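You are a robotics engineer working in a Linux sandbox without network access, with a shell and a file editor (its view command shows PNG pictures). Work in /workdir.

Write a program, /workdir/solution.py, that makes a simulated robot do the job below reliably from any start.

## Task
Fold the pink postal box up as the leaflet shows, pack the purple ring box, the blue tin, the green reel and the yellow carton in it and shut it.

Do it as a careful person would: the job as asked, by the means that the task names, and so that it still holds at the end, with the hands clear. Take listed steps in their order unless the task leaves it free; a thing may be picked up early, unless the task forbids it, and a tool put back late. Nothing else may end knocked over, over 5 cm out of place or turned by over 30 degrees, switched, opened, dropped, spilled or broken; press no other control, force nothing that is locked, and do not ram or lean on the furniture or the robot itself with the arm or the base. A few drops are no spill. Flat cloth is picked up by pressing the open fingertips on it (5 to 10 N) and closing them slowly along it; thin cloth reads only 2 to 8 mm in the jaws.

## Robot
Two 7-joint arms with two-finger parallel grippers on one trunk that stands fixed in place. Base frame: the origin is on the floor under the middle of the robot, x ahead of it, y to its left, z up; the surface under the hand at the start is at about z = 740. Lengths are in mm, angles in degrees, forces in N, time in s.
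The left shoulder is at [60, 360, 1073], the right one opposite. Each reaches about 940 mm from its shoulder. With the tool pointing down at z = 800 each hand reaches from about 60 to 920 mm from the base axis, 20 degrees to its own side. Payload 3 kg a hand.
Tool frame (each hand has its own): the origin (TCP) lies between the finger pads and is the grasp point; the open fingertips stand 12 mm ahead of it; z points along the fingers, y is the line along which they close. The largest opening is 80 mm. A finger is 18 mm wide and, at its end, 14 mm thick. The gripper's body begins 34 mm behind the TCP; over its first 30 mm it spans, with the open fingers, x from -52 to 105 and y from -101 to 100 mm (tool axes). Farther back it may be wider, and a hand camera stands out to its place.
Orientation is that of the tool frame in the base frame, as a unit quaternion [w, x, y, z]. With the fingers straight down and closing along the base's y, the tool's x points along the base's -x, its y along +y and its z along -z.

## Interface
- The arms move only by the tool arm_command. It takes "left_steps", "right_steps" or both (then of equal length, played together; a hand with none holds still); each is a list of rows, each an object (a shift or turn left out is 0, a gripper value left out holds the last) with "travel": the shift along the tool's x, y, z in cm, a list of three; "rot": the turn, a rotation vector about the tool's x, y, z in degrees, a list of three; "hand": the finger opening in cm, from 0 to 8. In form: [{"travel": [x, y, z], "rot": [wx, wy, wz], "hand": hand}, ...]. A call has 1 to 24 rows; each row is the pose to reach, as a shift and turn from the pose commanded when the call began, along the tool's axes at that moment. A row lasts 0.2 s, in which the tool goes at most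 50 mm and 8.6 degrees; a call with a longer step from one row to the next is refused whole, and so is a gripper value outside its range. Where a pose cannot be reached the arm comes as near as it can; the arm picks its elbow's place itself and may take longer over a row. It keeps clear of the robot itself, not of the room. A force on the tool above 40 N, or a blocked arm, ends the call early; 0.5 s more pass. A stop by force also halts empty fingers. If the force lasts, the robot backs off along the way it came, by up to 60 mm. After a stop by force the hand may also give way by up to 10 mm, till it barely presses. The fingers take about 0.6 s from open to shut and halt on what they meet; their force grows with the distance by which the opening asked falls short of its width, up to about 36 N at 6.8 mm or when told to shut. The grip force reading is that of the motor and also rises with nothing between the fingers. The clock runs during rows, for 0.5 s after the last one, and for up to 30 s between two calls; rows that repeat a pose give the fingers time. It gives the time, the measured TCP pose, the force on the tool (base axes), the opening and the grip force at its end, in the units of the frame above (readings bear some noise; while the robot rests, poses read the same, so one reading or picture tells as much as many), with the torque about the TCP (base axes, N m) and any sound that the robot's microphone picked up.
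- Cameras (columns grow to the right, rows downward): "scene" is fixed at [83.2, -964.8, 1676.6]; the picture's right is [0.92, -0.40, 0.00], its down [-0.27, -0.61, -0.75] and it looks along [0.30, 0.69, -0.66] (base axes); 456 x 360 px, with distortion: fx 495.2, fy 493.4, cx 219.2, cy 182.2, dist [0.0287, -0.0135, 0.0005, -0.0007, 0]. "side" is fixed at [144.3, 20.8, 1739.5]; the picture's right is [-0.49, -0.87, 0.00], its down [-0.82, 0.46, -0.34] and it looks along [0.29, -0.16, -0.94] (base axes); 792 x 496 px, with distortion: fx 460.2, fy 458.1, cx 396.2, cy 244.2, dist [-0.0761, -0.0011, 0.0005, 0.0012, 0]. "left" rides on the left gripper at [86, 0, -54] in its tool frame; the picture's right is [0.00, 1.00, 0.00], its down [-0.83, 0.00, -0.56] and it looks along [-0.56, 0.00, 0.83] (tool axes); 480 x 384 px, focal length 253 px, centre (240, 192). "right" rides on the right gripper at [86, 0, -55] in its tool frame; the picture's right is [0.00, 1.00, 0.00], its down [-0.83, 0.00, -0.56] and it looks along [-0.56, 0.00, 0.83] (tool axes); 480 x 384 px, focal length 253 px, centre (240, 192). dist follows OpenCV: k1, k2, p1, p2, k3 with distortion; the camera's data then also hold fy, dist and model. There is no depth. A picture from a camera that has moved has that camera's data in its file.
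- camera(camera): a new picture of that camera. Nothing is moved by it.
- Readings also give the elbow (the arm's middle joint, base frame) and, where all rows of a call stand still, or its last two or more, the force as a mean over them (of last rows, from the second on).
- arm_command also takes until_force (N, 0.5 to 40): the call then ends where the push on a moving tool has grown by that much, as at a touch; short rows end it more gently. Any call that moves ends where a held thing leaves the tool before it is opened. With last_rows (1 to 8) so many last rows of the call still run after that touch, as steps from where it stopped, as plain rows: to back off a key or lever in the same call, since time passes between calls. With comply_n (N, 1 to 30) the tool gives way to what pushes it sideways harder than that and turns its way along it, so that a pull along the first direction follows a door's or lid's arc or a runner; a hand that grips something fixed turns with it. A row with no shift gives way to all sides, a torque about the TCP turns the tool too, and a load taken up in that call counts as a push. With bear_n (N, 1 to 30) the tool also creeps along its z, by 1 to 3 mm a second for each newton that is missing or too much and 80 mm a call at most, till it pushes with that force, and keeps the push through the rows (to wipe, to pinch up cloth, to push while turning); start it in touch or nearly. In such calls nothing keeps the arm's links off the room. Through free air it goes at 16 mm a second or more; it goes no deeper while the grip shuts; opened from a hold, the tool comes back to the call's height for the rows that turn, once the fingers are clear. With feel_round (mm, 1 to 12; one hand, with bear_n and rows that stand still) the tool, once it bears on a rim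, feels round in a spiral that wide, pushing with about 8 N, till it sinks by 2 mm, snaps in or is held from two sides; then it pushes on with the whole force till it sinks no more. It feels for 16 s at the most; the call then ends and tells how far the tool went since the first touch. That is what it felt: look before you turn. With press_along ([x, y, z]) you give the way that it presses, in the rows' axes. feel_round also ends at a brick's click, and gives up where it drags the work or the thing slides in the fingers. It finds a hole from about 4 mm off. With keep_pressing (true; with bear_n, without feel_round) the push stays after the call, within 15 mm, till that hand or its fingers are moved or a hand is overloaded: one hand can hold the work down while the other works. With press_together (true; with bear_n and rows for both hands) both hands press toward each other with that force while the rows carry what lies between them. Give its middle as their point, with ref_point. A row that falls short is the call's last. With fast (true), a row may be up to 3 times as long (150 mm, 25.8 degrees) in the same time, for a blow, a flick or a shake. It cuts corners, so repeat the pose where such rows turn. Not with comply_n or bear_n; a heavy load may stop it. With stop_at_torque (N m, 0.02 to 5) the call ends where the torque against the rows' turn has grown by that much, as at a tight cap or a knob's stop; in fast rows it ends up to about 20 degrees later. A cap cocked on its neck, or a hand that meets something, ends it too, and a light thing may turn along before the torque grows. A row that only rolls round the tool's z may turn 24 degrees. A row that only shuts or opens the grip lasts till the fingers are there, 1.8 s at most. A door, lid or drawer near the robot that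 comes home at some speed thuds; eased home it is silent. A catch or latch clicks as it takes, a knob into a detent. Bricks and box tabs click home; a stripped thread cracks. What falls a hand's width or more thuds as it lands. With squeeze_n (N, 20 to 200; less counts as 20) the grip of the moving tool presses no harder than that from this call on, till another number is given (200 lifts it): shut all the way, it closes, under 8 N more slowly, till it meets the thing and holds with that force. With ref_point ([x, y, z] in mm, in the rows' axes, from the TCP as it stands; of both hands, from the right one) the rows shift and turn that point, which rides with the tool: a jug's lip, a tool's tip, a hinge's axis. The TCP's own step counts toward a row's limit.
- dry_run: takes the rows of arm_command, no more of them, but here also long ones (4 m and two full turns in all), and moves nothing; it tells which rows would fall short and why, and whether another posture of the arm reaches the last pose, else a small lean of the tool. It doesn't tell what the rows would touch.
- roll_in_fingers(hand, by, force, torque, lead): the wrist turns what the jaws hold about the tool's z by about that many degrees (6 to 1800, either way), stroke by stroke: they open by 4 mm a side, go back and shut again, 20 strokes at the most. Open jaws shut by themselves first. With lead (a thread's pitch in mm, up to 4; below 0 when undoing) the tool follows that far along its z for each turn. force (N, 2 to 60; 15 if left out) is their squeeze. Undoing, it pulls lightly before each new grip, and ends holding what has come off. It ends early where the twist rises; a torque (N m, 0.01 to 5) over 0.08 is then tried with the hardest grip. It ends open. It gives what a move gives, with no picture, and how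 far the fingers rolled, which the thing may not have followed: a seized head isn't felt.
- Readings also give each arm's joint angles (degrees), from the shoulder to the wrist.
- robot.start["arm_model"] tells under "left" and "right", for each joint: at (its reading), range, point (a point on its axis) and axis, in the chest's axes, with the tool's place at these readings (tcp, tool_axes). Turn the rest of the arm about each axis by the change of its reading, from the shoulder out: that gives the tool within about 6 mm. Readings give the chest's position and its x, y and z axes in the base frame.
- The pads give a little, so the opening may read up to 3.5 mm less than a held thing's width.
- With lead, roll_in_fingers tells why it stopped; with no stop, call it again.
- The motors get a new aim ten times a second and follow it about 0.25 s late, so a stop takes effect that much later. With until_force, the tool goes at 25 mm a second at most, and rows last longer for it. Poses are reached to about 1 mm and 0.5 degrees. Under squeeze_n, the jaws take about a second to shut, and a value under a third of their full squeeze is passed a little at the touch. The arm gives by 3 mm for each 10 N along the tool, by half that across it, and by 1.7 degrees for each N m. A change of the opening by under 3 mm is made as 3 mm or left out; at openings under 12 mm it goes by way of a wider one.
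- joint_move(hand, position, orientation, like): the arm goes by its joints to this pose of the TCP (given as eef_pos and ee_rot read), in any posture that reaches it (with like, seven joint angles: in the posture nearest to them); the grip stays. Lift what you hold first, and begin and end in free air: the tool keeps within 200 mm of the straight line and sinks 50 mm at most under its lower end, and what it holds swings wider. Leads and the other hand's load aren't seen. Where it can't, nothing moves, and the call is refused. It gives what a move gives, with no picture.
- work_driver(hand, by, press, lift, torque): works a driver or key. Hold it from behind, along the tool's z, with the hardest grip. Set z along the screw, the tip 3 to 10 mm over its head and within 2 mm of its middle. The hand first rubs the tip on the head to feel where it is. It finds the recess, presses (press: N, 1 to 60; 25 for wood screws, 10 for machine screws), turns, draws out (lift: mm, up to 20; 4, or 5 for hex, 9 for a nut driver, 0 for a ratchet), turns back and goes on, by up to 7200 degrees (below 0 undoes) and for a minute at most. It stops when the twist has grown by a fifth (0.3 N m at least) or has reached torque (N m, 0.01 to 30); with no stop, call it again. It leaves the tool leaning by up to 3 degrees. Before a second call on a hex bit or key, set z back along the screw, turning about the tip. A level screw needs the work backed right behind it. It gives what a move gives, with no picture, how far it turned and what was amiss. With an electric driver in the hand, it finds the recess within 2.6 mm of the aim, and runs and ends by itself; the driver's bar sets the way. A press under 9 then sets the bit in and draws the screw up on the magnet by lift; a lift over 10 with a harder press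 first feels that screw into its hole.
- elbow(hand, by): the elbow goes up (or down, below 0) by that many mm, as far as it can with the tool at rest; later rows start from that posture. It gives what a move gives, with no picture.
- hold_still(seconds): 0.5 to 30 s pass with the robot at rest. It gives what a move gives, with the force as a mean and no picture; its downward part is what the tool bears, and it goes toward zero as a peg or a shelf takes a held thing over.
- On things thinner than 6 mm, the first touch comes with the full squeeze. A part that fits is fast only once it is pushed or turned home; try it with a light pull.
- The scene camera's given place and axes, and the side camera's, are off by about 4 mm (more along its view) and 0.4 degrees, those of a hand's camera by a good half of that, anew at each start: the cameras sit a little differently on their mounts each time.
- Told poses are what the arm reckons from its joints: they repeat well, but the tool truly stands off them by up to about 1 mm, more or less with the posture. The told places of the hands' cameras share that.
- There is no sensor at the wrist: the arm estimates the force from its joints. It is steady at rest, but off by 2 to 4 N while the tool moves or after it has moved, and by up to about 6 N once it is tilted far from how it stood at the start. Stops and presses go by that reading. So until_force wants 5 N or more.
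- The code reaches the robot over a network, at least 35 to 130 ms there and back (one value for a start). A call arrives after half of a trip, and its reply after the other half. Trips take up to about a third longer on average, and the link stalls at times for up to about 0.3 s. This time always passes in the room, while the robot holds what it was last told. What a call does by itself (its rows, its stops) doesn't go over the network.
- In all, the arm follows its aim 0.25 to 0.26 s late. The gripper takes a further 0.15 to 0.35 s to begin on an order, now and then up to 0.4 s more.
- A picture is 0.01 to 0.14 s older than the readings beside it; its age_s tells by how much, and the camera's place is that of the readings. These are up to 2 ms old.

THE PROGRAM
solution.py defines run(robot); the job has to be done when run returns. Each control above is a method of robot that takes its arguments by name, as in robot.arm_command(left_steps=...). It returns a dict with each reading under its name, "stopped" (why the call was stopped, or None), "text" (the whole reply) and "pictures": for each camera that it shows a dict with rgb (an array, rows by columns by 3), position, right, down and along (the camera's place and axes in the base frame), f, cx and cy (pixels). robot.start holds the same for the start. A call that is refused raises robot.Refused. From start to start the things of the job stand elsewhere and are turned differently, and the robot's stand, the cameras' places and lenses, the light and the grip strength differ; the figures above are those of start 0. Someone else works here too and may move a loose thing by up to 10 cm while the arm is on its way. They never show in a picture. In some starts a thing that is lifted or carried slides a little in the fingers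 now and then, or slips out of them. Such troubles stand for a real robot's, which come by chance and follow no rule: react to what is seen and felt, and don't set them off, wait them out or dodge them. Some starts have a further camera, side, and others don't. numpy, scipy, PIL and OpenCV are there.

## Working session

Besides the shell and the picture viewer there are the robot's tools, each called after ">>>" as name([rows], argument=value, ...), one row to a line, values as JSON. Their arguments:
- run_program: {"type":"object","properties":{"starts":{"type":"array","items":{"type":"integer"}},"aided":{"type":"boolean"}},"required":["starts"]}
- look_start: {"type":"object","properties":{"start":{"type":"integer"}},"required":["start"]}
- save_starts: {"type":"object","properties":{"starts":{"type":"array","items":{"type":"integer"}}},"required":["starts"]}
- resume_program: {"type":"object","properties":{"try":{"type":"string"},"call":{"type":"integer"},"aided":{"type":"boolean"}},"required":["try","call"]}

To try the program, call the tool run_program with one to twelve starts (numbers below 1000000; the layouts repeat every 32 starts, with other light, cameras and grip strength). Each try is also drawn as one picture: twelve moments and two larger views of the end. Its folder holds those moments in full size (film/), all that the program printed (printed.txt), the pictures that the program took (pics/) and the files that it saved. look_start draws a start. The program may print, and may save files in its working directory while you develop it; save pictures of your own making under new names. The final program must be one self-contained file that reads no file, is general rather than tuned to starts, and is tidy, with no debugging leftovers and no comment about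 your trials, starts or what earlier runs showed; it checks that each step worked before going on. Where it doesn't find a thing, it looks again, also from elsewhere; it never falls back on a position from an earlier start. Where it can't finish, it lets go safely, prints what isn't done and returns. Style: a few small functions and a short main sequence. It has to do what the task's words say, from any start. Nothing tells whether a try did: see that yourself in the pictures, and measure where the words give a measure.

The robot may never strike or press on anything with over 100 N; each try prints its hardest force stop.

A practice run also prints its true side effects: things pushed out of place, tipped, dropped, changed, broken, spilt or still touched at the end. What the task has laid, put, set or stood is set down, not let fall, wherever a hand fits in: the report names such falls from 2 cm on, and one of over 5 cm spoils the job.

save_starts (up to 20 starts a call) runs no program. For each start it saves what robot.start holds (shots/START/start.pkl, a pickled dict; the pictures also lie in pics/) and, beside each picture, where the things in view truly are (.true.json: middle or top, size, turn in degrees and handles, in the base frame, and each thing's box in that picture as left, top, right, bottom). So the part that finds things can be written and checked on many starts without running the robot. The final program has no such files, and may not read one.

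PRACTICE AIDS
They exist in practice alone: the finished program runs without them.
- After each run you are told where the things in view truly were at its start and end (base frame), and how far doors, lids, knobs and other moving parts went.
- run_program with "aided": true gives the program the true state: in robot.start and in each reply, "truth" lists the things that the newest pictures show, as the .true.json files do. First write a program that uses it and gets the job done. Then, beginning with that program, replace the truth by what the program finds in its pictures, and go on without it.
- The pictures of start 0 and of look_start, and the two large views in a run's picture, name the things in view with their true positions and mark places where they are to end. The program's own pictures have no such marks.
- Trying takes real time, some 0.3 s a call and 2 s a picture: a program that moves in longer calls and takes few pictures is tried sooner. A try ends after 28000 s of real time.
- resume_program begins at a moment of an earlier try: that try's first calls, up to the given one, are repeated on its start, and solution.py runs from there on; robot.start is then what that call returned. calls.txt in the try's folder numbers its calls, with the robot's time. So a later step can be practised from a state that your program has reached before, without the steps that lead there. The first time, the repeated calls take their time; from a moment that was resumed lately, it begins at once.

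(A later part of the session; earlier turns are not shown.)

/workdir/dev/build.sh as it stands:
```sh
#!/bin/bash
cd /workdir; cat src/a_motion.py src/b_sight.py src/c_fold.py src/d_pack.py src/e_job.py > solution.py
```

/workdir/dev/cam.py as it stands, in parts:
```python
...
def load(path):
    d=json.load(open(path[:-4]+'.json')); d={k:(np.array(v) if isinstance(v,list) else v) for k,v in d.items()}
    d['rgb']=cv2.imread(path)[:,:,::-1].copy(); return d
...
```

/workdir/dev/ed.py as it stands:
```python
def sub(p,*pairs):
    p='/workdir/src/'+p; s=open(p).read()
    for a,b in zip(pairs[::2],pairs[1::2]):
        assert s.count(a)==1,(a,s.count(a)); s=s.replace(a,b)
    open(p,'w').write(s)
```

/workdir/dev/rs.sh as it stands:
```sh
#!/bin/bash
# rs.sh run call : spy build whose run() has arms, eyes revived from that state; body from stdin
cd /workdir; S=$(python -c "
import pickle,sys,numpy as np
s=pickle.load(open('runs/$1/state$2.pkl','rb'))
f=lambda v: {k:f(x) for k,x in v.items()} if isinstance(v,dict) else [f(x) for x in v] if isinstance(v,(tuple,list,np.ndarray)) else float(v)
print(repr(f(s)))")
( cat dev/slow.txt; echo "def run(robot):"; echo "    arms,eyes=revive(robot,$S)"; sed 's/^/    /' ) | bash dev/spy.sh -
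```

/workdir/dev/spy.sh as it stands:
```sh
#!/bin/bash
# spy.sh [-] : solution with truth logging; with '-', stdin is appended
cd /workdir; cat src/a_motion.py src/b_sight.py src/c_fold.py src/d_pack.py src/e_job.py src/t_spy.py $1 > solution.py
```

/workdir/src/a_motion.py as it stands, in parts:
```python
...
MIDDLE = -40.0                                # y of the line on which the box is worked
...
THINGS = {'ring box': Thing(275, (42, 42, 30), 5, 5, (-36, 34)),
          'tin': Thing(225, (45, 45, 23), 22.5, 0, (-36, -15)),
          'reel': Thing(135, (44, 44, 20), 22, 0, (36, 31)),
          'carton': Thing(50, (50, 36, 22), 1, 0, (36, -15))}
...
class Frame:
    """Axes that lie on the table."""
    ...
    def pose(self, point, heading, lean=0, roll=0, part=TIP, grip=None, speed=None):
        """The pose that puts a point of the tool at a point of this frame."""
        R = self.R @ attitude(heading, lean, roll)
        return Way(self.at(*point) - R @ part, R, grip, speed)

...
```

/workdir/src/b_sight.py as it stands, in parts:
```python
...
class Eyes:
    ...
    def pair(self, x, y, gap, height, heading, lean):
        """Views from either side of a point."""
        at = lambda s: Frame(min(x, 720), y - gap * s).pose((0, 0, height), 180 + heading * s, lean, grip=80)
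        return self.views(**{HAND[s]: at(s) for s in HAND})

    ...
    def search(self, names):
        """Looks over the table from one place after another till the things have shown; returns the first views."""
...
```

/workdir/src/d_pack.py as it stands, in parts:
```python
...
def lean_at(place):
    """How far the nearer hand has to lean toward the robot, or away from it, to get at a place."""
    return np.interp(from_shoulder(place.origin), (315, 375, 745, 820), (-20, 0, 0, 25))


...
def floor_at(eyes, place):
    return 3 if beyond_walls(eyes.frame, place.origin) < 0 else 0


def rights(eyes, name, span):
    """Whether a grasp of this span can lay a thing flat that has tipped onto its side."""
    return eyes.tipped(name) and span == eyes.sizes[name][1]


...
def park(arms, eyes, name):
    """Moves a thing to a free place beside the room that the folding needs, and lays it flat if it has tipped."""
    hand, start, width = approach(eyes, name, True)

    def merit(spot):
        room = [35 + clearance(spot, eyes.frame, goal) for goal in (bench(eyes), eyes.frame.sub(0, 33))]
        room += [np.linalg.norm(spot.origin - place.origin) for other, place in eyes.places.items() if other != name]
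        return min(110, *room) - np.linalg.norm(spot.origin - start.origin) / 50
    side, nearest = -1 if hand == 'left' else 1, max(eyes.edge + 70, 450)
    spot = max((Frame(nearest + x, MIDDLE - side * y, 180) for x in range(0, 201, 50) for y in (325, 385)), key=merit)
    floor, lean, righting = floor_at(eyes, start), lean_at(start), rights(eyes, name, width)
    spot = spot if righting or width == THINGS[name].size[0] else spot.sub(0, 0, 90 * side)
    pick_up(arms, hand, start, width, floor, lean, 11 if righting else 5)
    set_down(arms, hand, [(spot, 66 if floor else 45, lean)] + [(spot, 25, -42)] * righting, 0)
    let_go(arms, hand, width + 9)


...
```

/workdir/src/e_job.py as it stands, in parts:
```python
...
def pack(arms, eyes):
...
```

>>> run_program(starts=[1021,1026,1018,1020], aided=false)

```text
start 1021: the program ran to its end; ended at 979 s after 384 calls; force stops 0; side effects: none; picture: runs/135_start1021/film.png
truly, at the start (base frame, mm): pink postal box middle [593.0, -1.0, 741.0], turned -103.0 degrees; purple ring box middle [597.0, 196.0, 755.0], turned 174.0 degrees; pink postal box inside top [595.0, -2.0, 743.0], turned -103.0 degrees; blue tin middle [742.0, 238.0, 751.0], turned 77.0 degrees; green reel middle [536.0, -200.0, 750.0], turned 108.0 degrees; yellow carton middle [724.0, -290.0, 751.0], turned -62.0 degrees; pink postal box left front ear middle [532.0, 134.0, 741.0], turned to -0.0 degrees (shut 90.0, open 0.0); pink postal box left side middle [620.0, 114.0, 741.0], turned to 0.0 degrees (shut 90.0, open 0.0); pink postal box left back ear middle [705.0, 94.0, 741.0], turned to 0.0 degrees (shut 90.0, open 0.0); pink postal box wall top middle [483.0, 24.0, 741.0], turned to -0.0 degrees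 (shut 90.0, open 0.0); pink postal box front wall middle [507.0, 18.0, 741.0], turned to -0.0 degrees (shut 90.0, open 0.0); pink postal box inner wall middle [459.0, 29.0, 741.0], turned to 0.0 degrees (shut 90.0, open 0.0); pink postal box right side middle [567.0, -117.0, 741.0], turned to 0.0 degrees (shut 90.0, open 0.0); pink postal box right back ear middle [652.0, -136.0, 741.0], turned to 0.0 degrees (shut 90.0, open 0.0); pink postal box right front ear middle [479.0, -96.0, 741.0], turned to -0.0 degrees (shut 90.0, open 0.0); pink postal box right lid wing middle [739.0, -145.0, 741.0], turned to 0.0 degrees (shut 90.0, open 0.0)
truly, at the end (base frame, mm): pink postal box middle [512.0, -39.0, 741.0], turned 0.0 degrees; purple ring box middle [477.0, -7.0, 758.0], turned -90.0 degrees; pink postal box inside top [512.0, -38.0, 743.0], turned 0.0 degrees; blue tin middle [476.0, -57.0, 754.0], turned -170.0 degrees; green reel middle [550.0, -12.0, 753.0], turned 171.0 degrees; yellow carton middle [549.0, -56.0, 754.0], turned 0.0 degrees; pink postal box wall top middle [512.0, -103.0, 785.0], turned to 90.0 degrees (shut 90.0, open 0.0); pink postal box left front ear middle [443.0, -102.0, 763.0], turned to 89.5 degrees (shut 90.0, open 0.0); pink postal box left back ear middle [441.0, 25.0, 763.0], turned to 89.3 degrees (shut 90.0, open 0.0); pink postal box front wall middle [512.0, -106.0, 763.0], turned to 89.3 degrees (shut 90.0, open 0.0); pink postal box back wall middle [513.0, 28.0, 763.0], turned to 87.1 degrees (shut 90.0, open 0.0); pink postal box inner wall middle [512.0, -99.0, 763.0], turned to 89.1 degrees (shut 90.0, open 0.0); pink postal box lid flap middle [512.0, -95.0, 765.0], turned to 85.5 degrees (shut 90.0, open 0.0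); pink postal box lid middle [512.0, -32.0, 783.0], turned to 94.0 degrees (shut 90.0, open 0.0); pink postal box left lid wing middle [421.0, -34.0, 767.0], turned to 92.3 degrees (shut 90.0, open 0.0); pink postal box right front ear middle [582.0, -103.0, 763.0], turned to 89.5 degrees (shut 90.0, open 0.0)
truly, parts that move: pink postal box left front ear turns from 90 (shut) to 0 (open) degrees: -0 at the start, -0 to 155.2 on the way, 89.5 at the end; pink postal box left side turns from 90 (shut) to 0 (open) degrees: 0 at the start, 0 to 131.3 on the way, 89.6 at the end; pink postal box left back ear turns from 90 (shut) to 0 (open) degrees: 0 at the start, 0 to 151.9 on the way, 89.3 at the end; pink postal box wall top turns from 90 (shut) to 0 (open) degrees: -0 at the start, -0 to 90.3 on the way, 90 at the end; pink postal box front wall turns from 90 (shut) to 0 (open) degrees: -0 at the start, -0 to 91.7 on the way, 89.3 at the end; pink postal box inner wall turns from 90 (shut) to 0 (open) degrees: 0 at the start, 0 to 110.2 on the way, 89.1 at the end; pink postal box right side turns from 90 (shut) to 0 (open) degrees: 0 at the start, 0 to 132.7 on the way, 89.3 at the end; pink postal box right back ear turns from 90 (shut) to 0 (open) degrees: 0 at the start, 0 to 153 on the way, 89.3 at the end
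 #58 carton unseen
The box is folded, packed and shut.
[1, 3, 4, 3, 1, 1, 2, 4, 5, 2]

start 1026: the program ran to its end; ended at 991 s after 384 calls; force stops 0; side effects: none; picture: runs/135_start1026/film.png
truly, at the start (base frame, mm): pink postal box middle [584.0, -102.0, 741.0], turned -86.0 degrees; purple ring box middle [642.0, 178.0, 755.0], turned -105.0 degrees; pink postal box inside top [585.0, -102.0, 743.0], turned -86.0 degrees; blue tin middle [477.0, 88.0, 751.0], turned -102.0 degrees; green reel middle [698.0, -291.0, 750.0], turned 3.0 degrees; yellow carton middle [736.0, -432.0, 751.0], turned 118.0 degrees; pink postal box right side middle [592.0, -220.0, 741.0], turned to 0.0 degrees (shut 90.0, open 0.0); pink postal box left front ear middle [485.0, 9.0, 741.0], turned to -0.0 degrees (shut 90.0, open 0.0); pink postal box right front ear middle [502.0, -226.0, 741.0], turned to -0.0 degrees (shut 90.0, open 0.0); pink postal box right back ear middle [680.0, -213.0, 741.0], turned to 0.0 degrees (shut 90.0, open 0.0); pink postal box inner wall middle [447.0, -112.0, 741.0], turned to 0.0 degrees (shut 90.0, open 0.0); pink postal box left side middle [575.0, 16.0, 741.0], turned to 0.0 degrees (shut 90.0, open 0.0); pink postal box wall top middle [471.0, -110.0, 741.0], turned to -0.0 degrees (shut 90.0, open 0.0); pink postal box front wall middle [496.0, -108.0, 741.0], turned to -0.0 degrees (shut 90.0, open 0.0); pink postal box right lid wing middle [765.0, -197.0, 741.0], turned to 0.0 degrees (shut 90.0, open 0.0); pink postal box back wall middle [672.0, -96.0, 741.0], turned to -0.0 degrees (shut 90.0, open 0.0)
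truly, at the end (base frame, mm): pink postal box middle [517.0, -41.0, 741.0], turned 0.0 degrees; purple ring box middle [482.0, -9.0, 758.0], turned 1.0 degrees; pink postal box inside top [517.0, -39.0, 743.0], turned 0.0 degrees; blue tin middle [483.0, -60.0, 754.0], turned 18.0 degrees; green reel middle [555.0, -13.0, 753.0], turned 61.0 degrees; yellow carton middle [554.0, -57.0, 754.0], turned -179.0 degrees; pink postal box wall top middle [518.0, -105.0, 785.0], turned to 89.5 degrees (shut 90.0, open 0.0); pink postal box left front ear middle [448.0, -105.0, 763.0], turned to 89.5 degrees (shut 90.0, open 0.0); pink postal box left back ear middle [445.0, 22.0, 763.0], turned to 89.3 degrees (shut 90.0, open 0.0); pink postal box front wall middle [518.0, -108.0, 763.0], turned to 89.3 degrees (shut 90.0, open 0.0); pink postal box lid flap middle [518.0, -96.0, 766.0], turned to 85.9 degrees (shut 90.0, open 0.0); pink postal box back wall middle [517.0, 27.0, 763.0], turned to 87.1 degrees (shut 90.0, open 0.0); pink postal box inner wall middle [518.0, -101.0, 763.0], turned to 89.6 degrees (shut 90.0, open 0.0); pink postal box lid middle [517.0, -34.0, 784.0], turned to 93.6 degrees (shut 90.0, open 0.0); pink postal box right front ear middle [588.0, -104.0, 763.0], turned to 89.5 degrees (shut 90.0, open 0.0); pink postal box left lid wing middle [426.0, -37.0, 768.0], turned to 91.6 degrees (shut 90.0, open 0.0)
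truly, parts that move: pink postal box right side turns from 90 (shut) to 0 (open) degrees: 0 at the start, 0 to 133.6 on the way, 89.2 at the end; pink postal box left front ear turns from 90 (shut) to 0 (open) degrees: -0 at the start, -0 to 152 on the way, 89.5 at the end; pink postal box right front ear turns from 90 (shut) to 0 (open) degrees: -0 at the start, -0 to 150.6 on the way, 89.5 at the end; pink postal box right back ear turns from 90 (shut) to 0 (open) degrees: 0 at the start, 0 to 151.5 on the way, 89.3 at the end; pink postal box inner wall turns from 90 (shut) to 0 (open) degrees: 0 at the start, 0 to 109.1 on the way, 89.6 at the end; pink postal box left side turns from 90 (shut) to 0 (open) degrees: 0 at the start, 0 to 130.1 on the way, 89.7 at the end; pink postal box wall top turns from 90 (shut) to 0 (open) degrees: -0 at the start, -0 to 89.8 on the way, 89.5 at the end; pink postal box front wall turns from 90 (shut) to 0 (open) degrees: -0 at the start, -0 to 91.6 on the way, 89.3 at the end
 #3 carton unseen
 #16 stopped in row 10 (left hand): the held thing left the tool
Drawing back: stopped in row 10 (left hand): the held thing left the tool; the commanded pose is now the measured one
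The box is folded, packed and shut.
[1, 4, 4, 3, 1, 1, 2, 5, 5, 2]

start 1018: the program ran to its end; ended at 961 s after 381 calls; force stops 0; side effects: none; picture: runs/135_start1018/film.png
truly, at the start (base frame, mm): pink postal box middle [512.0, 18.0, 741.0], turned -89.0 degrees; purple ring box middle [513.0, 344.0, 755.0], turned 49.0 degrees; pink postal box inside top [514.0, 19.0, 743.0], turned -89.0 degrees; blue tin middle [573.0, 216.0, 751.0], turned 174.0 degrees; green reel middle [392.0, -168.0, 750.0], turned -5.0 degrees; yellow carton middle [551.0, -172.0, 751.0], turned -31.0 degrees; pink postal box right back ear middle [601.0, -98.0, 741.0], turned to 0.0 degrees (shut 90.0, open 0.0); pink postal box right lid wing middle [687.0, -87.0, 741.0], turned to 0.0 degrees (shut 90.0, open 0.0); pink postal box right side middle [513.0, -100.0, 741.0], turned to 0.0 degrees (shut 90.0, open 0.0); pink postal box left back ear middle [598.0, 137.0, 741.0], turned to 0.0 degrees (shut 90.0, open 0.0); pink postal box left side middle [510.0, 137.0, 741.0], turned to 0.0 degrees (shut 90.0, open 0.0); pink postal box left lid wing middle [685.0, 129.0, 741.0], turned to 0.0 degrees (shut 90.0, open 0.0); pink postal box lid middle [683.0, 21.0, 741.0], turned to -0.0 degrees (shut 90.0, open 0.0); pink postal box back wall middle [600.0, 20.0, 741.0], turned to -0.0 degrees (shut 90.0, open 0.0); pink postal box right front ear middle [423.0, -101.0, 741.0], turned to -0.0 degrees (shut 90.0, open 0.0); pink postal box lid flap middle [762.0, 22.0, 741.0], turned to 0.0 degrees (shut 90.0, open 0.0)
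truly, at the end (base frame, mm): pink postal box middle [499.0, -42.0, 741.0], turned -1.0 degrees; purple ring box middle [464.0, -11.0, 758.0], turned 179.0 degrees; pink postal box inside top [499.0, -41.0, 743.0], turned -1.0 degrees; blue tin middle [463.0, -60.0, 754.0], turned -74.0 degrees; green reel middle [536.0, -17.0, 753.0], turned 52.0 degrees; yellow carton middle [535.0, -60.0, 754.0], turned 179.0 degrees; pink postal box wall top middle [498.0, -106.0, 785.0], turned to 89.6 degrees (shut 90.0, open 0.0); pink postal box left back ear middle [428.0, 22.0, 763.0], turned to 89.3 degrees (shut 90.0, open 0.0); pink postal box left front ear middle [429.0, -105.0, 763.0], turned to 89.5 degrees (shut 90.0, open 0.0); pink postal box front wall middle [498.0, -109.0, 763.0], turned to 89.3 degrees (shut 90.0, open 0.0); pink postal box back wall middle [500.0, 25.0, 763.0], turned to 87.2 degrees (shut 90.0, open 0.0); pink postal box inner wall middle [498.0, -102.0, 763.0], turned to 89.5 degrees (shut 90.0, open 0.0); pink postal box lid flap middle [498.0, -98.0, 764.0], turned to 85.0 degrees (shut 90.0, open 0.0); pink postal box lid middle [499.0, -35.0, 783.0], turned to 94.5 degrees (shut 90.0, open 0.0); pink postal box left lid wing middle [409.0, -36.0, 767.0], turned to 94.4 degrees (shut 90.0, open 0.0); pink postal box right front ear middle [568.0, -107.0, 763.0], turned to 89.5 degrees (shut 90.0, open 0.0)
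truly, parts that move: pink postal box right back ear turns from 90 (shut) to 0 (open) degrees: 0 at the start, 0 to 153.6 on the way, 89.3 at the end; pink postal box right lid wing turns from 90 (shut) to 0 (open) degrees: 0 at the start, 0 to 168.2 on the way, 93.5 at the end; pink postal box right side turns from 90 (shut) to 0 (open) degrees: 0 at the start, 0 to 132.1 on the way, 89.4 at the end; pink postal box left back ear turns from 90 (shut) to 0 (open) degrees: 0 at the start, 0 to 154.8 on the way, 89.3 at the end; pink postal box left side turns from 90 (shut) to 0 (open) degrees: 0 at the start, 0 to 134.1 on the way, 89.9 at the end; pink postal box left lid wing turns from 90 (shut) to 0 (open) degrees: 0 at the start, 0 to 169.1 on the way, 94.4 at the end; pink postal box lid turns from 90 (shut) to 0 (open) degrees: -0 at the start, -0.1 to 94.5 on the way, 94.5 at the end; pink postal box back wall turns from 90 (shut) to 0 (open) degrees: -0 at the start, -0.2 to 90.6 on the way, 87.2 at the end
 #40 elbows 342.0 -477.1
 #41 elbows 342.0 -486.0
 #42 elbows 342.0 -486.0
 #43 elbows 342.0 -475.0
 #196 left hand out of reach, approached as far as the arm can: row 2 (row 2: the arm would meet the other arm; short by 14.0 mm and 0.0
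The box is folded, packed and shut.
[1, 4, 4, 3, 1, 1, 2, 4, 5, 2]

start 1020: the program ran to its end; ended at 978 s after 371 calls; force stops 0; side effects: none; picture: runs/135_start1020/film.png
truly, at the start (base frame, mm): pink postal box middle [513.0, 78.0, 741.0], turned -89.0 degrees; purple ring box middle [757.0, 338.0, 755.0], turned -99.0 degrees; pink postal box inside top [514.0, 78.0, 743.0], turned -89.0 degrees; blue tin middle [435.0, 341.0, 751.0], turned -50.0 degrees; green reel middle [679.0, -207.0, 750.0], turned -158.0 degrees; yellow carton middle [491.0, -124.0, 751.0], turned -118.0 degrees; pink postal box right back ear middle [601.0, -39.0, 741.0], turned to 0.0 degrees (shut 90.0, open 0.0); pink postal box right side middle [514.0, -40.0, 741.0], turned to 0.0 degrees (shut 90.0, open 0.0); pink postal box right lid wing middle [688.0, -28.0, 741.0], turned to 0.0 degrees (shut 90.0, open 0.0); pink postal box right front ear middle [424.0, -41.0, 741.0], turned to -0.0 degrees (shut 90.0, open 0.0); pink postal box back wall middle [601.0, 79.0, 741.0], turned to -0.0 degrees (shut 90.0, open 0.0); pink postal box left side middle [512.0, 196.0, 741.0], turned to 0.0 degrees (shut 90.0, open 0.0); pink postal box lid middle [684.0, 80.0, 741.0], turned to -0.0 degrees (shut 90.0, open 0.0); pink postal box left back ear middle [599.0, 197.0, 741.0], turned to 0.0 degrees (shut 90.0, open 0.0); pink postal box left front ear middle [421.0, 195.0, 741.0], turned to -0.0 degrees (shut 90.0, open 0.0); leaflet middle [925.0, -55.0, 873.0], turned -91.0 degrees
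truly, at the end (base frame, mm): pink postal box middle [499.0, -40.0, 741.0], turned 0.0 degrees; purple ring box middle [465.0, -6.0, 758.0], turned 0.0 degrees; pink postal box inside top [499.0, -38.0, 743.0], turned 0.0 degrees; blue tin middle [463.0, -59.0, 754.0], turned 51.0 degrees; green reel middle [537.0, -10.0, 753.0], turned -99.0 degrees; yellow carton middle [536.0, -56.0, 754.0], turned 0.0 degrees; pink postal box wall top middle [499.0, -104.0, 785.0], turned to 90.5 degrees (shut 90.0, open 0.0); pink postal box left front ear middle [430.0, -104.0, 763.0], turned to 89.5 degrees (shut 90.0, open 0.0); pink postal box left back ear middle [427.0, 23.0, 763.0], turned to 89.4 degrees (shut 90.0, open 0.0); pink postal box back wall middle [499.0, 27.0, 763.0], turned to 87.2 degrees (shut 90.0, open 0.0); pink postal box front wall middle [499.0, -107.0, 763.0], turned to 89.3 degrees (shut 90.0, open 0.0); pink postal box inner wall middle [499.0, -100.0, 763.0], turned to 88.5 degrees (shut 90.0, open 0.0); pink postal box lid flap middle [499.0, -95.0, 763.0], turned to 84.6 degrees (shut 90.0, open 0.0); pink postal box lid middle [499.0, -33.0, 782.0], turned to 94.9 degrees (shut 90.0, open 0.0); pink postal box left lid wing middle [408.0, -35.0, 766.0], turned to 94.4 degrees (shut 90.0, open 0.0); pink postal box right front ear middle [569.0, -104.0, 763.0], turned to 89.5 degrees (shut 90.0, open 0.0)
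truly, parts that move: pink postal box right back ear turns from 90 (shut) to 0 (open) degrees: 0 at the start, 0 to 150.3 on the way, 89.3 at the end; pink postal box right side turns from 90 (shut) to 0 (open) degrees: 0 at the start, 0 to 131.3 on the way, 89.5 at the end; pink postal box right lid wing turns from 90 (shut) to 0 (open) degrees: 0 at the start, 0 to 166.6 on the way, 93.1 at the end; pink postal box right front ear turns from 90 (shut) to 0 (open) degrees: -0 at the start, -0 to 152.9 on the way, 89.5 at the end; pink postal box back wall turns from 90 (shut) to 0 (open) degrees: -0 at the start, -0.2 to 90.6 on the way, 87.2 at the end; pink postal box left side turns from 90 (shut) to 0 (open) degrees: 0 at the start, 0 to 134.2 on the way, 90 at the end; pink postal box lid turns from 90 (shut) to 0 (open) degrees: -0 at the start, -0.1 to 94.9 on the way, 94.9 at the end; pink postal box left back ear turns from 90 (shut) to 0 (open) degrees: 0 at the start, -0.1 to 156 on the way, 89.4 at the end
 #353 elbows 397.1 -333.8
 #356 elbows 397.1 -333.8
The box is folded, packed and shut.
[1, 4, 4, 3, 1, 1, 2, 4, 5, 2]
```

```bash
cd /workdir; python - <<'E'
import pickle,numpy as np,glob
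np.set_printoptions(suppress=True,linewidth=200)
for p in sorted(glob.glob('runs/135*/joints.pkl')):
    J=pickle.load(open(p,'rb')); top=sorted(J,key=lambda r:-r[4][1])[:1]
    print(p,[(r[0],np.round(r[2]).astype(int).tolist(),np.round(r[3]).astype(int).tolist(),round(r[4][1])) for r in top])
J=pickle.load(open('runs/135_start1020/joints.pkl','rb'))
for n,k,lp,lj,le,*_ in J:
    if 344<=n<=359: print(n,k[:5],np.round(lp).astype(int),np.round(lj).astype(int),np.round(le).astype(int))
E
sed -n 346,354p runs/130_start20/calls.txt | tr '\n' ';'
bash dev/rs.sh 105_start20 301 <<'E'
eyes.search(THINGS); print(eyes.sizes)
_put=put_in
def put(a,e,name):
    try: _put(a,e,name)
    finally: print('put',name,arms.robot.n,e.sizes[name],np.round(arms.reply['left_joint angles']),np.round(arms.reply['right_joint angles']))
globals()['put_in']=put
pack(arms,eyes); print(eyes.sizes)
E
```

```text
runs/135_start1018/joints.pkl [(363, [449, 172, 992], [24, -15, 1, 148, 4, 44, -48], 358)]
runs/135_start1020/joints.pkl [(353, [449, 172, 991], [51, -16, -26, 148, -6, 43, -40], 397)]
runs/135_start1021/joints.pkl [(236, [690, 112, 938], [-13, 39, 43, 93, -33, 62, -140], 360)]
runs/135_start1026/joints.pkl [(238, [695, 113, 937], [-14, 41, 46, 92, -35, 63, -139], 366)]
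344 arm_c [459  58 937] [ 12   2  28 140 -36  36 -82] [ 136  304 1386]
345 arm_c [458  57 828] [ 16  19  17 139 -72  16 -82] [ 224  289 1346]
346 arm_c [479  57 771] [ 18  30  12 131 -84  15 -72] [ 270  272 1307]
347 arm_c [479  57 771] [ 18  30  12 131 -84  15 -72] [ 270  272 1307]
348 arm_c [404 -44 772] [ 32  36  21 116 -32  51 -14] [ 257  203 1281]
349 arm_c [404 -44 772] [ 32  36  21 116 -32  51 -14] [ 257  203 1281]
350 arm_c [404 -65 828] [ 32  32  23 114 -28  58 -17] [ 238  211 1303]
351 arm_c [405 -65 936] [ 30  20  27 112 -22  68 -22] [ 197  240 1344]
352 joint [405 -65 936] [ 64  18 -10 113  -9  66 -31] [ 151  207 1347]
353 arm_c [449 172 991] [ 51 -16 -26 148  -6  43 -40] [  77  397 1397]
356 arm_c [449 172 991] [ 51 -16 -26 148  -6  43 -40] [  77  397 1397]
357 joint [449 172 991] [ 29 -15  -4 148   3  43 -47] [  63  365 1400]
358 arm_c [562 216 813] [ 22  24  -9 130  60  35 -40] [ 252  297 1329]
359 arm_c [562 216 813] [ 22  24  -9 130  60  35 -40] [ 252  297 1329]
346 865.2 s arm_command;347 865.3 s camera;348 865.4 s camera;349 866.9 s arm_command;350 870.6 s joint_move;351 873.4 s arm_command;352 878.4 s arm_command;353 878.5 s camera;354 882.9 s arm_command;
```

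>>> resume_program(try="130_start20", call=348, aided=false)

```text
start 20: the program ran to its end; ended at 1166 s after 142 calls; force stops 0; side effects: none; picture: runs/136_start20/film.png
truly, at the start (base frame, mm): pink postal box middle [607.0, -99.0, 741.0], turned -95.0 degrees; purple ring box middle [691.0, 208.0, 755.0], turned 66.0 degrees; pink postal box inside top [608.0, -100.0, 743.0], turned -95.0 degrees; blue tin middle [736.0, 125.0, 751.0], turned -72.0 degrees; green reel middle [616.0, -460.0, 750.0], turned 57.0 degrees; yellow carton middle [706.0, -287.0, 751.0], turned -171.0 degrees; pink postal box right front ear middle [506.0, -209.0, 741.0], turned to -0.0 degrees (shut 90.0, open 0.0); pink postal box right side middle [596.0, -217.0, 741.0], turned to 0.0 degrees (shut 90.0, open 0.0); pink postal box front wall middle [519.0, -92.0, 741.0], turned to -0.0 degrees (shut 90.0, open 0.0); pink postal box right back ear middle [684.0, -224.0, 741.0], turned to 0.0 degrees (shut 90.0, open 0.0); pink postal box wall top middle [494.0, -90.0, 741.0], turned to -0.0 degrees (shut 90.0, open 0.0); pink postal box inner wall middle [469.0, -88.0, 741.0], turned to 0.0 degrees (shut 90.0, open 0.0); pink postal box left side middle [617.0, 18.0, 741.0], turned to 0.0 degrees (shut 90.0, open 0.0); pink postal box left back ear middle [704.0, 11.0, 741.0], turned to 0.0 degrees (shut 90.0, open 0.0); pink postal box left front ear middle [527.0, 26.0, 741.0], turned to -0.0 degrees (shut 90.0, open 0.0); pink postal box back wall middle [694.0, -107.0, 741.0], turned to -0.0 degrees (shut 90.0, open 0.0)
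truly, at the end (base frame, mm): pink postal box middle [508.0, -38.0, 741.0], turned -91.0 degrees; purple ring box middle [542.0, -3.0, 758.0], turned 90.0 degrees; pink postal box inside top [510.0, -38.0, 743.0], turned -91.0 degrees; blue tin middle [494.0, -3.0, 754.0], turned 135.0 degrees; green reel middle [538.0, -74.0, 753.0], turned 31.0 degrees; yellow carton middle [491.0, -74.0, 754.0], turned -90.0 degrees; pink postal box lid middle [659.0, -39.0, 805.0], turned to -0.0 degrees (shut 90.0, open 0.0); pink postal box back wall middle [592.0, -39.0, 755.0], turned to 37.1 degrees (shut 90.0, open 0.0); pink postal box left lid wing middle [652.0, 52.0, 819.0], turned to 92.6 degrees (shut 90.0, open 0.0); pink postal box left back ear middle [574.0, 34.0, 763.0], turned to 86.6 degrees (shut 90.0, open 0.0); pink postal box lid flap middle [704.0, -40.0, 858.0], turned to 66.2 degrees (shut 90.0, open 0.0); pink postal box wall top middle [445.0, -37.0, 785.0], turned to 89.2 degrees (shut 90.0, open 0.0); pink postal box right back ear middle [572.0, -111.0, 763.0], turned to 88.1 degrees (shut 90.0, open 0.0); pink postal box right lid wing middle [650.0, -130.0, 819.0], turned to 94.3 degrees (shut 90.0, open 0.0); pink postal box left side middle [509.0, 59.0, 763.0], turned to 89.9 degrees (shut 90.0, open 0.0); pink postal box inner wall middle [449.0, -37.0, 764.0], turned to 89.9 degrees (shut 90.0, open 0.0)
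truly, parts that move: pink postal box right front ear turns from 90 (shut) to 0 (open) degrees: -0 at the start, -0 to 151.4 on the way, 89.5 at the end; pink postal box right side turns from 90 (shut) to 0 (open) degrees: 0 at the start, 0 to 132.2 on the way, 89.1 at the end; pink postal box front wall turns from 90 (shut) to 0 (open) degrees: -0 at the start, -0 to 91.3 on the way, 89.3 at the end; pink postal box right back ear turns from 90 (shut) to 0 (open) degrees: 0 at the start, 0 to 153.7 on the way, 88.1 at the end; pink postal box wall top turns from 90 (shut) to 0 (open) degrees: -0 at the start, -0 to 97.6 on the way, 89.2 at the end; pink postal box inner wall turns from 90 (shut) to 0 (open) degrees: 0 at the start, 0 to 108.7 on the way, 89.9 at the end; pink postal box left side turns from 90 (shut) to 0 (open) degrees: 0 at the start, 0 to 132.7 on the way, 89.9 at the end; pink postal box left back ear turns from 90 (shut) to 0 (open) degrees: 0 at the start, 0 to 150.7 on the way, 86.6 at the end
 #1 PRESS 41 ['views', 'views', 'travel', 'move']
{'ring box': [30.0, 42.0, 42.0], 'tin': [45.0, 45.0, 23.0], 'reel': [20.0, 44.0, 44.0], 'carton': [22.0, 50.0, 36.0]}
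 #7 elbows 399.0 -358.8
 #18 left hand out of reach, approached as far as the arm can: row 3 (row 3: the arm is stretched; short by 3.0 mm and 0.0 degrees)
put ring box 18 [30.0, 42.0, 42.0] [ -1.  81.   6.  25.  -4. 116.   2.] [ -2.   5.   3. 126.  -0.  49. -28.]
 #24 ring box unseen
put ring box 38 [42.0, 42.0, 30.0] [ 30.  32.   6. 115.  -6.  34.  41.] [ -2.   5.   3. 126.  -0.  49. -28.]
put tin 54 [45.0, 45.0, 23.0] [ 34.  27.   6. 124.  -5.  30.  43.] [ -1.   5.   2. 126.  -0.  49. -29.]
put reel 73 [20.0, 44.0, 44.0] [  4.   6.   6. 125.  -1.  49. -20.] [-1. 60. -6. 63.  1. 99. -6.]
 #79 reel unseen
put reel 93 [44.0, 44.0, 20.0] [ -1.   6.  11. 125.  -2.  49. -20.] [ 30.  26.   1. 125.  -1.  29.  32.]
put carton 116 [22.0, 50.0, 36.0] [ 15.   6.  -5. 125.   1.  49. -21.] [  0.  34.  -7. 111.  -1.  77.  -6.]
 #122 carton unseen
put carton 136 [50.0, 36.0, 22.0] [  7.   6.   3. 125.  -0.  49. -20.] [ 37.  21.  -3. 133.   3.  25.  32.]
{'ring box': [42.0, 42.0, 30.0], 'tin': [45.0, 45.0, 23.0], 'reel': [44.0, 44.0, 20.0], 'carton': [50.0, 36.0, 22.0]}
```

```bash
cd /workdir && python - <<'E'
import pickle,numpy as np,glob
np.set_printoptions(suppress=True,linewidth=200)
J=pickle.load(open('runs/136_start20/joints.pkl','rb'))
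for n,k,lp,lj,le,*_ in J:
    if n<=19: print(n,k[:5],np.round(lp).astype(int),np.round(lj).astype(int),np.round(le).astype(int))
import sys; sys.path.insert(0,'dev')
from ed import sub
sub('b_sight.py','''        at = lambda s: Frame(min(x, 720), y - gap * s).pose((0, 0, height), 180 + heading * s, lean, grip=80)
''','''        at = lambda s: Frame(np.clip(x, 500, 720), y - gap * s).pose((0, 0, height), 180 + heading * s, lean, grip=80)
''')
sub('d_pack.py','''    spot = max((Frame(nearest + x, MIDDLE - side * y, 180) for x in range(0, 201, 50) for y in (325, 385)), key=merit)
    floor, lean, righting = floor_at(eyes, start), lean_at(start), rights(eyes, name, width)
''','''    floor, lean, righting = floor_at(eyes, start), lean_at(start), rights(eyes, name, width)
    spot = max((Frame(nearest + x, MIDDLE - side * y, 180)
                for x in range(0, 101 if righting else 201, 50) for y in (325, 385)), key=merit)
''')
E
sed -n '/^def grasp/,$p' src/d_pack.py
```

```text
1 arm_c [ 524  220 1082] [ -4   2  18 112   5  87  14] [ 150  340 1386]
2 joint [ 524  220 1082] [ -4   2  18 112   5  87  14] [ 150  340 1386]
3 arm_c [ 525  220 1080] [ -3   2  18 112   5  87  14] [ 152  340 1386]
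6 arm_c [ 525  220 1080] [ -3   2  18 112   5  87  14] [ 152  340 1386]
7 arm_c [658 352 862] [-18  27  19 117 -14  39 -73] [ 271  399 1320]
9 arm_c [657 347 862] [ -8  26  10 117  -7  38  12] [ 270  376 1322]
11 arm_c [659 348 807] [ -7  32   8 116  -9  32  13] [ 298  378 1296]
12 arm_c [659 348 763] [ -6  38   7 114 -10  28  14] [ 320  378 1270]
13 arm_c [659 349 763] [ -6  38   7 114 -10  28  14] [ 319  378 1270]
14 arm_c [668 346 797] [ -8  35   9 114 -10  32   8] [ 307  380 1286]
15 arm_c [676 346 780] [ -4  66   8  57  -6 100   4] [ 382  369 1129]
16 arm_c [676 346 766] [-3 68  8 56 -6 99  4] [ 383  368 1119]
17 arm_c [676 346 766] [-4 67  8 56 -6 99  4] [ 383  368 1120]
18 arm_c [704 346 797] [ -1  81   6  25  -4 116   2] [ 385  355 1040]
19 arm_c [523 106 992] [ 14   1  14 131   3  46 -44] [ 138  320 1388]
def grasp(eyes, name, either_way):
    """The frame of a grasp that keeps the fingers clear of walls and other things, and the width that it takes."""
    place, (length, width, _) = eyes.places[name], eyes.sizes[name]
    others = [other.origin for other in eyes.places.values() if other is not place]
    outside = np.sign(beyond_walls(eyes.frame, place.origin))
    turns = range(0, 360, 15 if 2 * THINGS[name].corner == length else 90)
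    turns = [a for a in turns if either_way or length == width or a % 180]

    def merit(option):
        frame, span = option
        fingers = [frame.at(x, y) for x in (-9, 9) for y in (-46, 46)]
        room = [np.linalg.norm(finger - other) for finger in fingers for other in others]
        room += [25 + 5 * outside * beyond_walls(eyes.frame, finger) for finger in fingers]
        return min(60, *room) - (wrap(frame.yaw - 180 - 10 * side_of(place)) / 18) ** 2 + 30 * rights(eyes, name, span)
    return max(((place.sub(0, 0, a), length if a % 180 else width) for a in turns), key=merit)


def approach(eyes, name, either_way):
    """Brings the nearer hand over a thing, following it if it has been moved; returns the hand and its grasp."""
    for _ in range(4):
        place = eyes.places[name]
        side, (start, _) = side_of(place), grasp(eyes, name, either_way)
        views = eyes.views(**{HAND[side]: start.pose((0, 0, 110), 0, lean_at(place), grip=80)}, waiting=-side)
        if not eyes.spot(views, name):
            eyes.search([name])
        elif np.linalg.norm(eyes.places[name].origin - place.origin) < 12:
            return HAND[side], *grasp(eyes, name, either_way)
    raise Trouble('I cannot get over the ' + name)


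def pick_up(arms, hand, start, width, floor, lean=0, height=5):
    """Goes down round a thing, stopping at a touch, and takes it with a light grip."""
    at = lambda z, speed, grip=None: start.pose((0, 0, z), 0, lean, grip=grip, speed=speed)
    arms.move(**{hand: [at(55, 25, width + (14 if floor else 24))]})
    if arms.move(**{hand: [at(floor + height + abs(lean) / 7, 5)]}, until_force=8):
        raise Trouble('a finger landed on something')
    if abs(arms.grip(hand, 0, squeeze_n=20) - width) > 5:
        raise Trouble('the thing is not in the fingers')


def set_down(arms, hand, route, floor):
    """Carries a thing low along a route and lowers it by touch at the end; returns whether it got to the floor."""
    at = lambda z, speed: frame.pose((0, 0, z + abs(lean) / 7), 0, lean, speed=speed)
    for frame, height, lean in route:
        arms.travel(height, 30, **{hand: at(height, 30)})
    arms.move(**{hand: [at(floor + 12, 5), at(floor + 3.5, 2)]}, until_force=7)
    return arms.measured(hand).p[2] < at(floor + 19, None).p[2]


def clearance(place, blank, bench):
    """How far a place is from where the blank will be slid, turned and folded."""
    gaps = [abs(place.origin[1] - MIDDLE) - 255]
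    for k in np.linspace(0.2, 1, 5):
        x, y, _ = (place.origin - (1 - k) * blank.at(0, 53) - k * bench.at(0, 20)) @ blank.R
        gaps.append(np.hypot(max(abs(x) - 140, 0), max(abs(y) - 215, 0)))
    return min(gaps)


def park(arms, eyes, name):
    """Moves a thing to a free place beside the room that the folding needs, and lays it flat if it has tipped."""
    hand, start, width = approach(eyes, name, True)

    def merit(spot):
        room = [35 + clearance(spot, eyes.frame, goal) for goal in (bench(eyes), eyes.frame.sub(0, 33))]
        room += [np.linalg.norm(spot.origin - place.origin) for other, place in eyes.places.items() if other != name]
        return min(110, *room) - np.linalg.norm(spot.origin - start.origin) / 50
    side, nearest = -1 if hand == 'left' else 1, max(eyes.edge + 70, 450)
    floor, lean, righting = floor_at(eyes, start), lean_at(start), rights(eyes, name, width)
    spot = max((Frame(nearest + x, MIDDLE - side * y, 180)
                for x in range(0, 101 if righting else 201, 50) for y in (325, 385)), key=merit)
    spot = spot if righting or width == THINGS[name].size[0] else spot.sub(0, 0, 90 * side)
    pick_up(arms, hand, start, width, floor, lean, 11 if righting else 5)
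    set_down(arms, hand, [(spot, 66 if floor else 45, lean)] + [(spot, 25, -42)] * righting, 0)
    let_go(arms, hand, width + 9)


def draw_in(arms, eyes, name):
    """Shut fingers press on a thing that lies in the box beside its place, and draw it there."""
    place, top = eyes.places[name], THINGS[name].size[2] + 3
    side, way = side_of(place), eyes.frame.at(*THINGS[name].slot) - place.origin
    hand, at = HAND[side], lambda z, speed=None: Frame(*place.origin[:2]).pose((0, 0, z), 180, grip=0, speed=speed)
    arms.travel(**{HAND[-side]: aside(-side)})
    arms.travel(**{hand: at(75)})
    arms.move(**{hand: [at(top, 4)]}, until_force=7)
    touch = arms.aim[hand]
    arms.move(**{hand: [touch] * 3 + [shifted(touch, way, speed=3)] * 2}, bear_n=8)
    arms.move(**{hand: [shifted(touch, way + 50 * Z, speed=8)]})
    arms.settle([hand])


def put_in(arms, eyes, name):
    """Puts a thing in its place in the box, or back where it was if that place is blocked."""
    inside = floor_at(eyes, eyes.places[name]) > 0
    if inside and not eyes.tipped(name) and name != 'carton':    # card does not slide on card
        return draw_in(arms, eyes, name)
    if abs(lean_at(eyes.places[name])) > 5:
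        return park(arms, eyes, name)
    hand, start, width = approach(eyes, name, inside)
    if eyes.tipped(name) or width < THINGS[name].size[0]:
        return park(arms, eyes, name)
    frame, (x, y) = eyes.frame, THINGS[name].slot
    across, floor = (start.origin - frame.origin) @ frame.R[:, 0], floor_at(eyes, start)
    beside = [frame.sub(np.sign(across) * 240, y, 270)] if abs(across) > 240 else []
    pick_up(arms, hand, start, width, floor)
    if not set_down(arms, hand, [(place, 45, 0) for place in beside] + [(frame.sub(x, y, 270), 62, 0)], 3):
        set_down(arms, hand, [(place, 62, 0) for place in (*beside, start)], floor)
    let_go(arms, hand, width + 9)
```

```bash
cd /workdir; bash dev/build.sh; awk 'length>120{print FILENAME": "FNR}' solution.py; python -m pyflakes solution.py 2>&1 | head; python -c "import solution; print('ok')"; wc -l solution.py; cp solution.py dev/solution_137.py; rm -rf __pycache__
```

```text
python3.13: No module named pyflakes
ok
1163 solution.py
```

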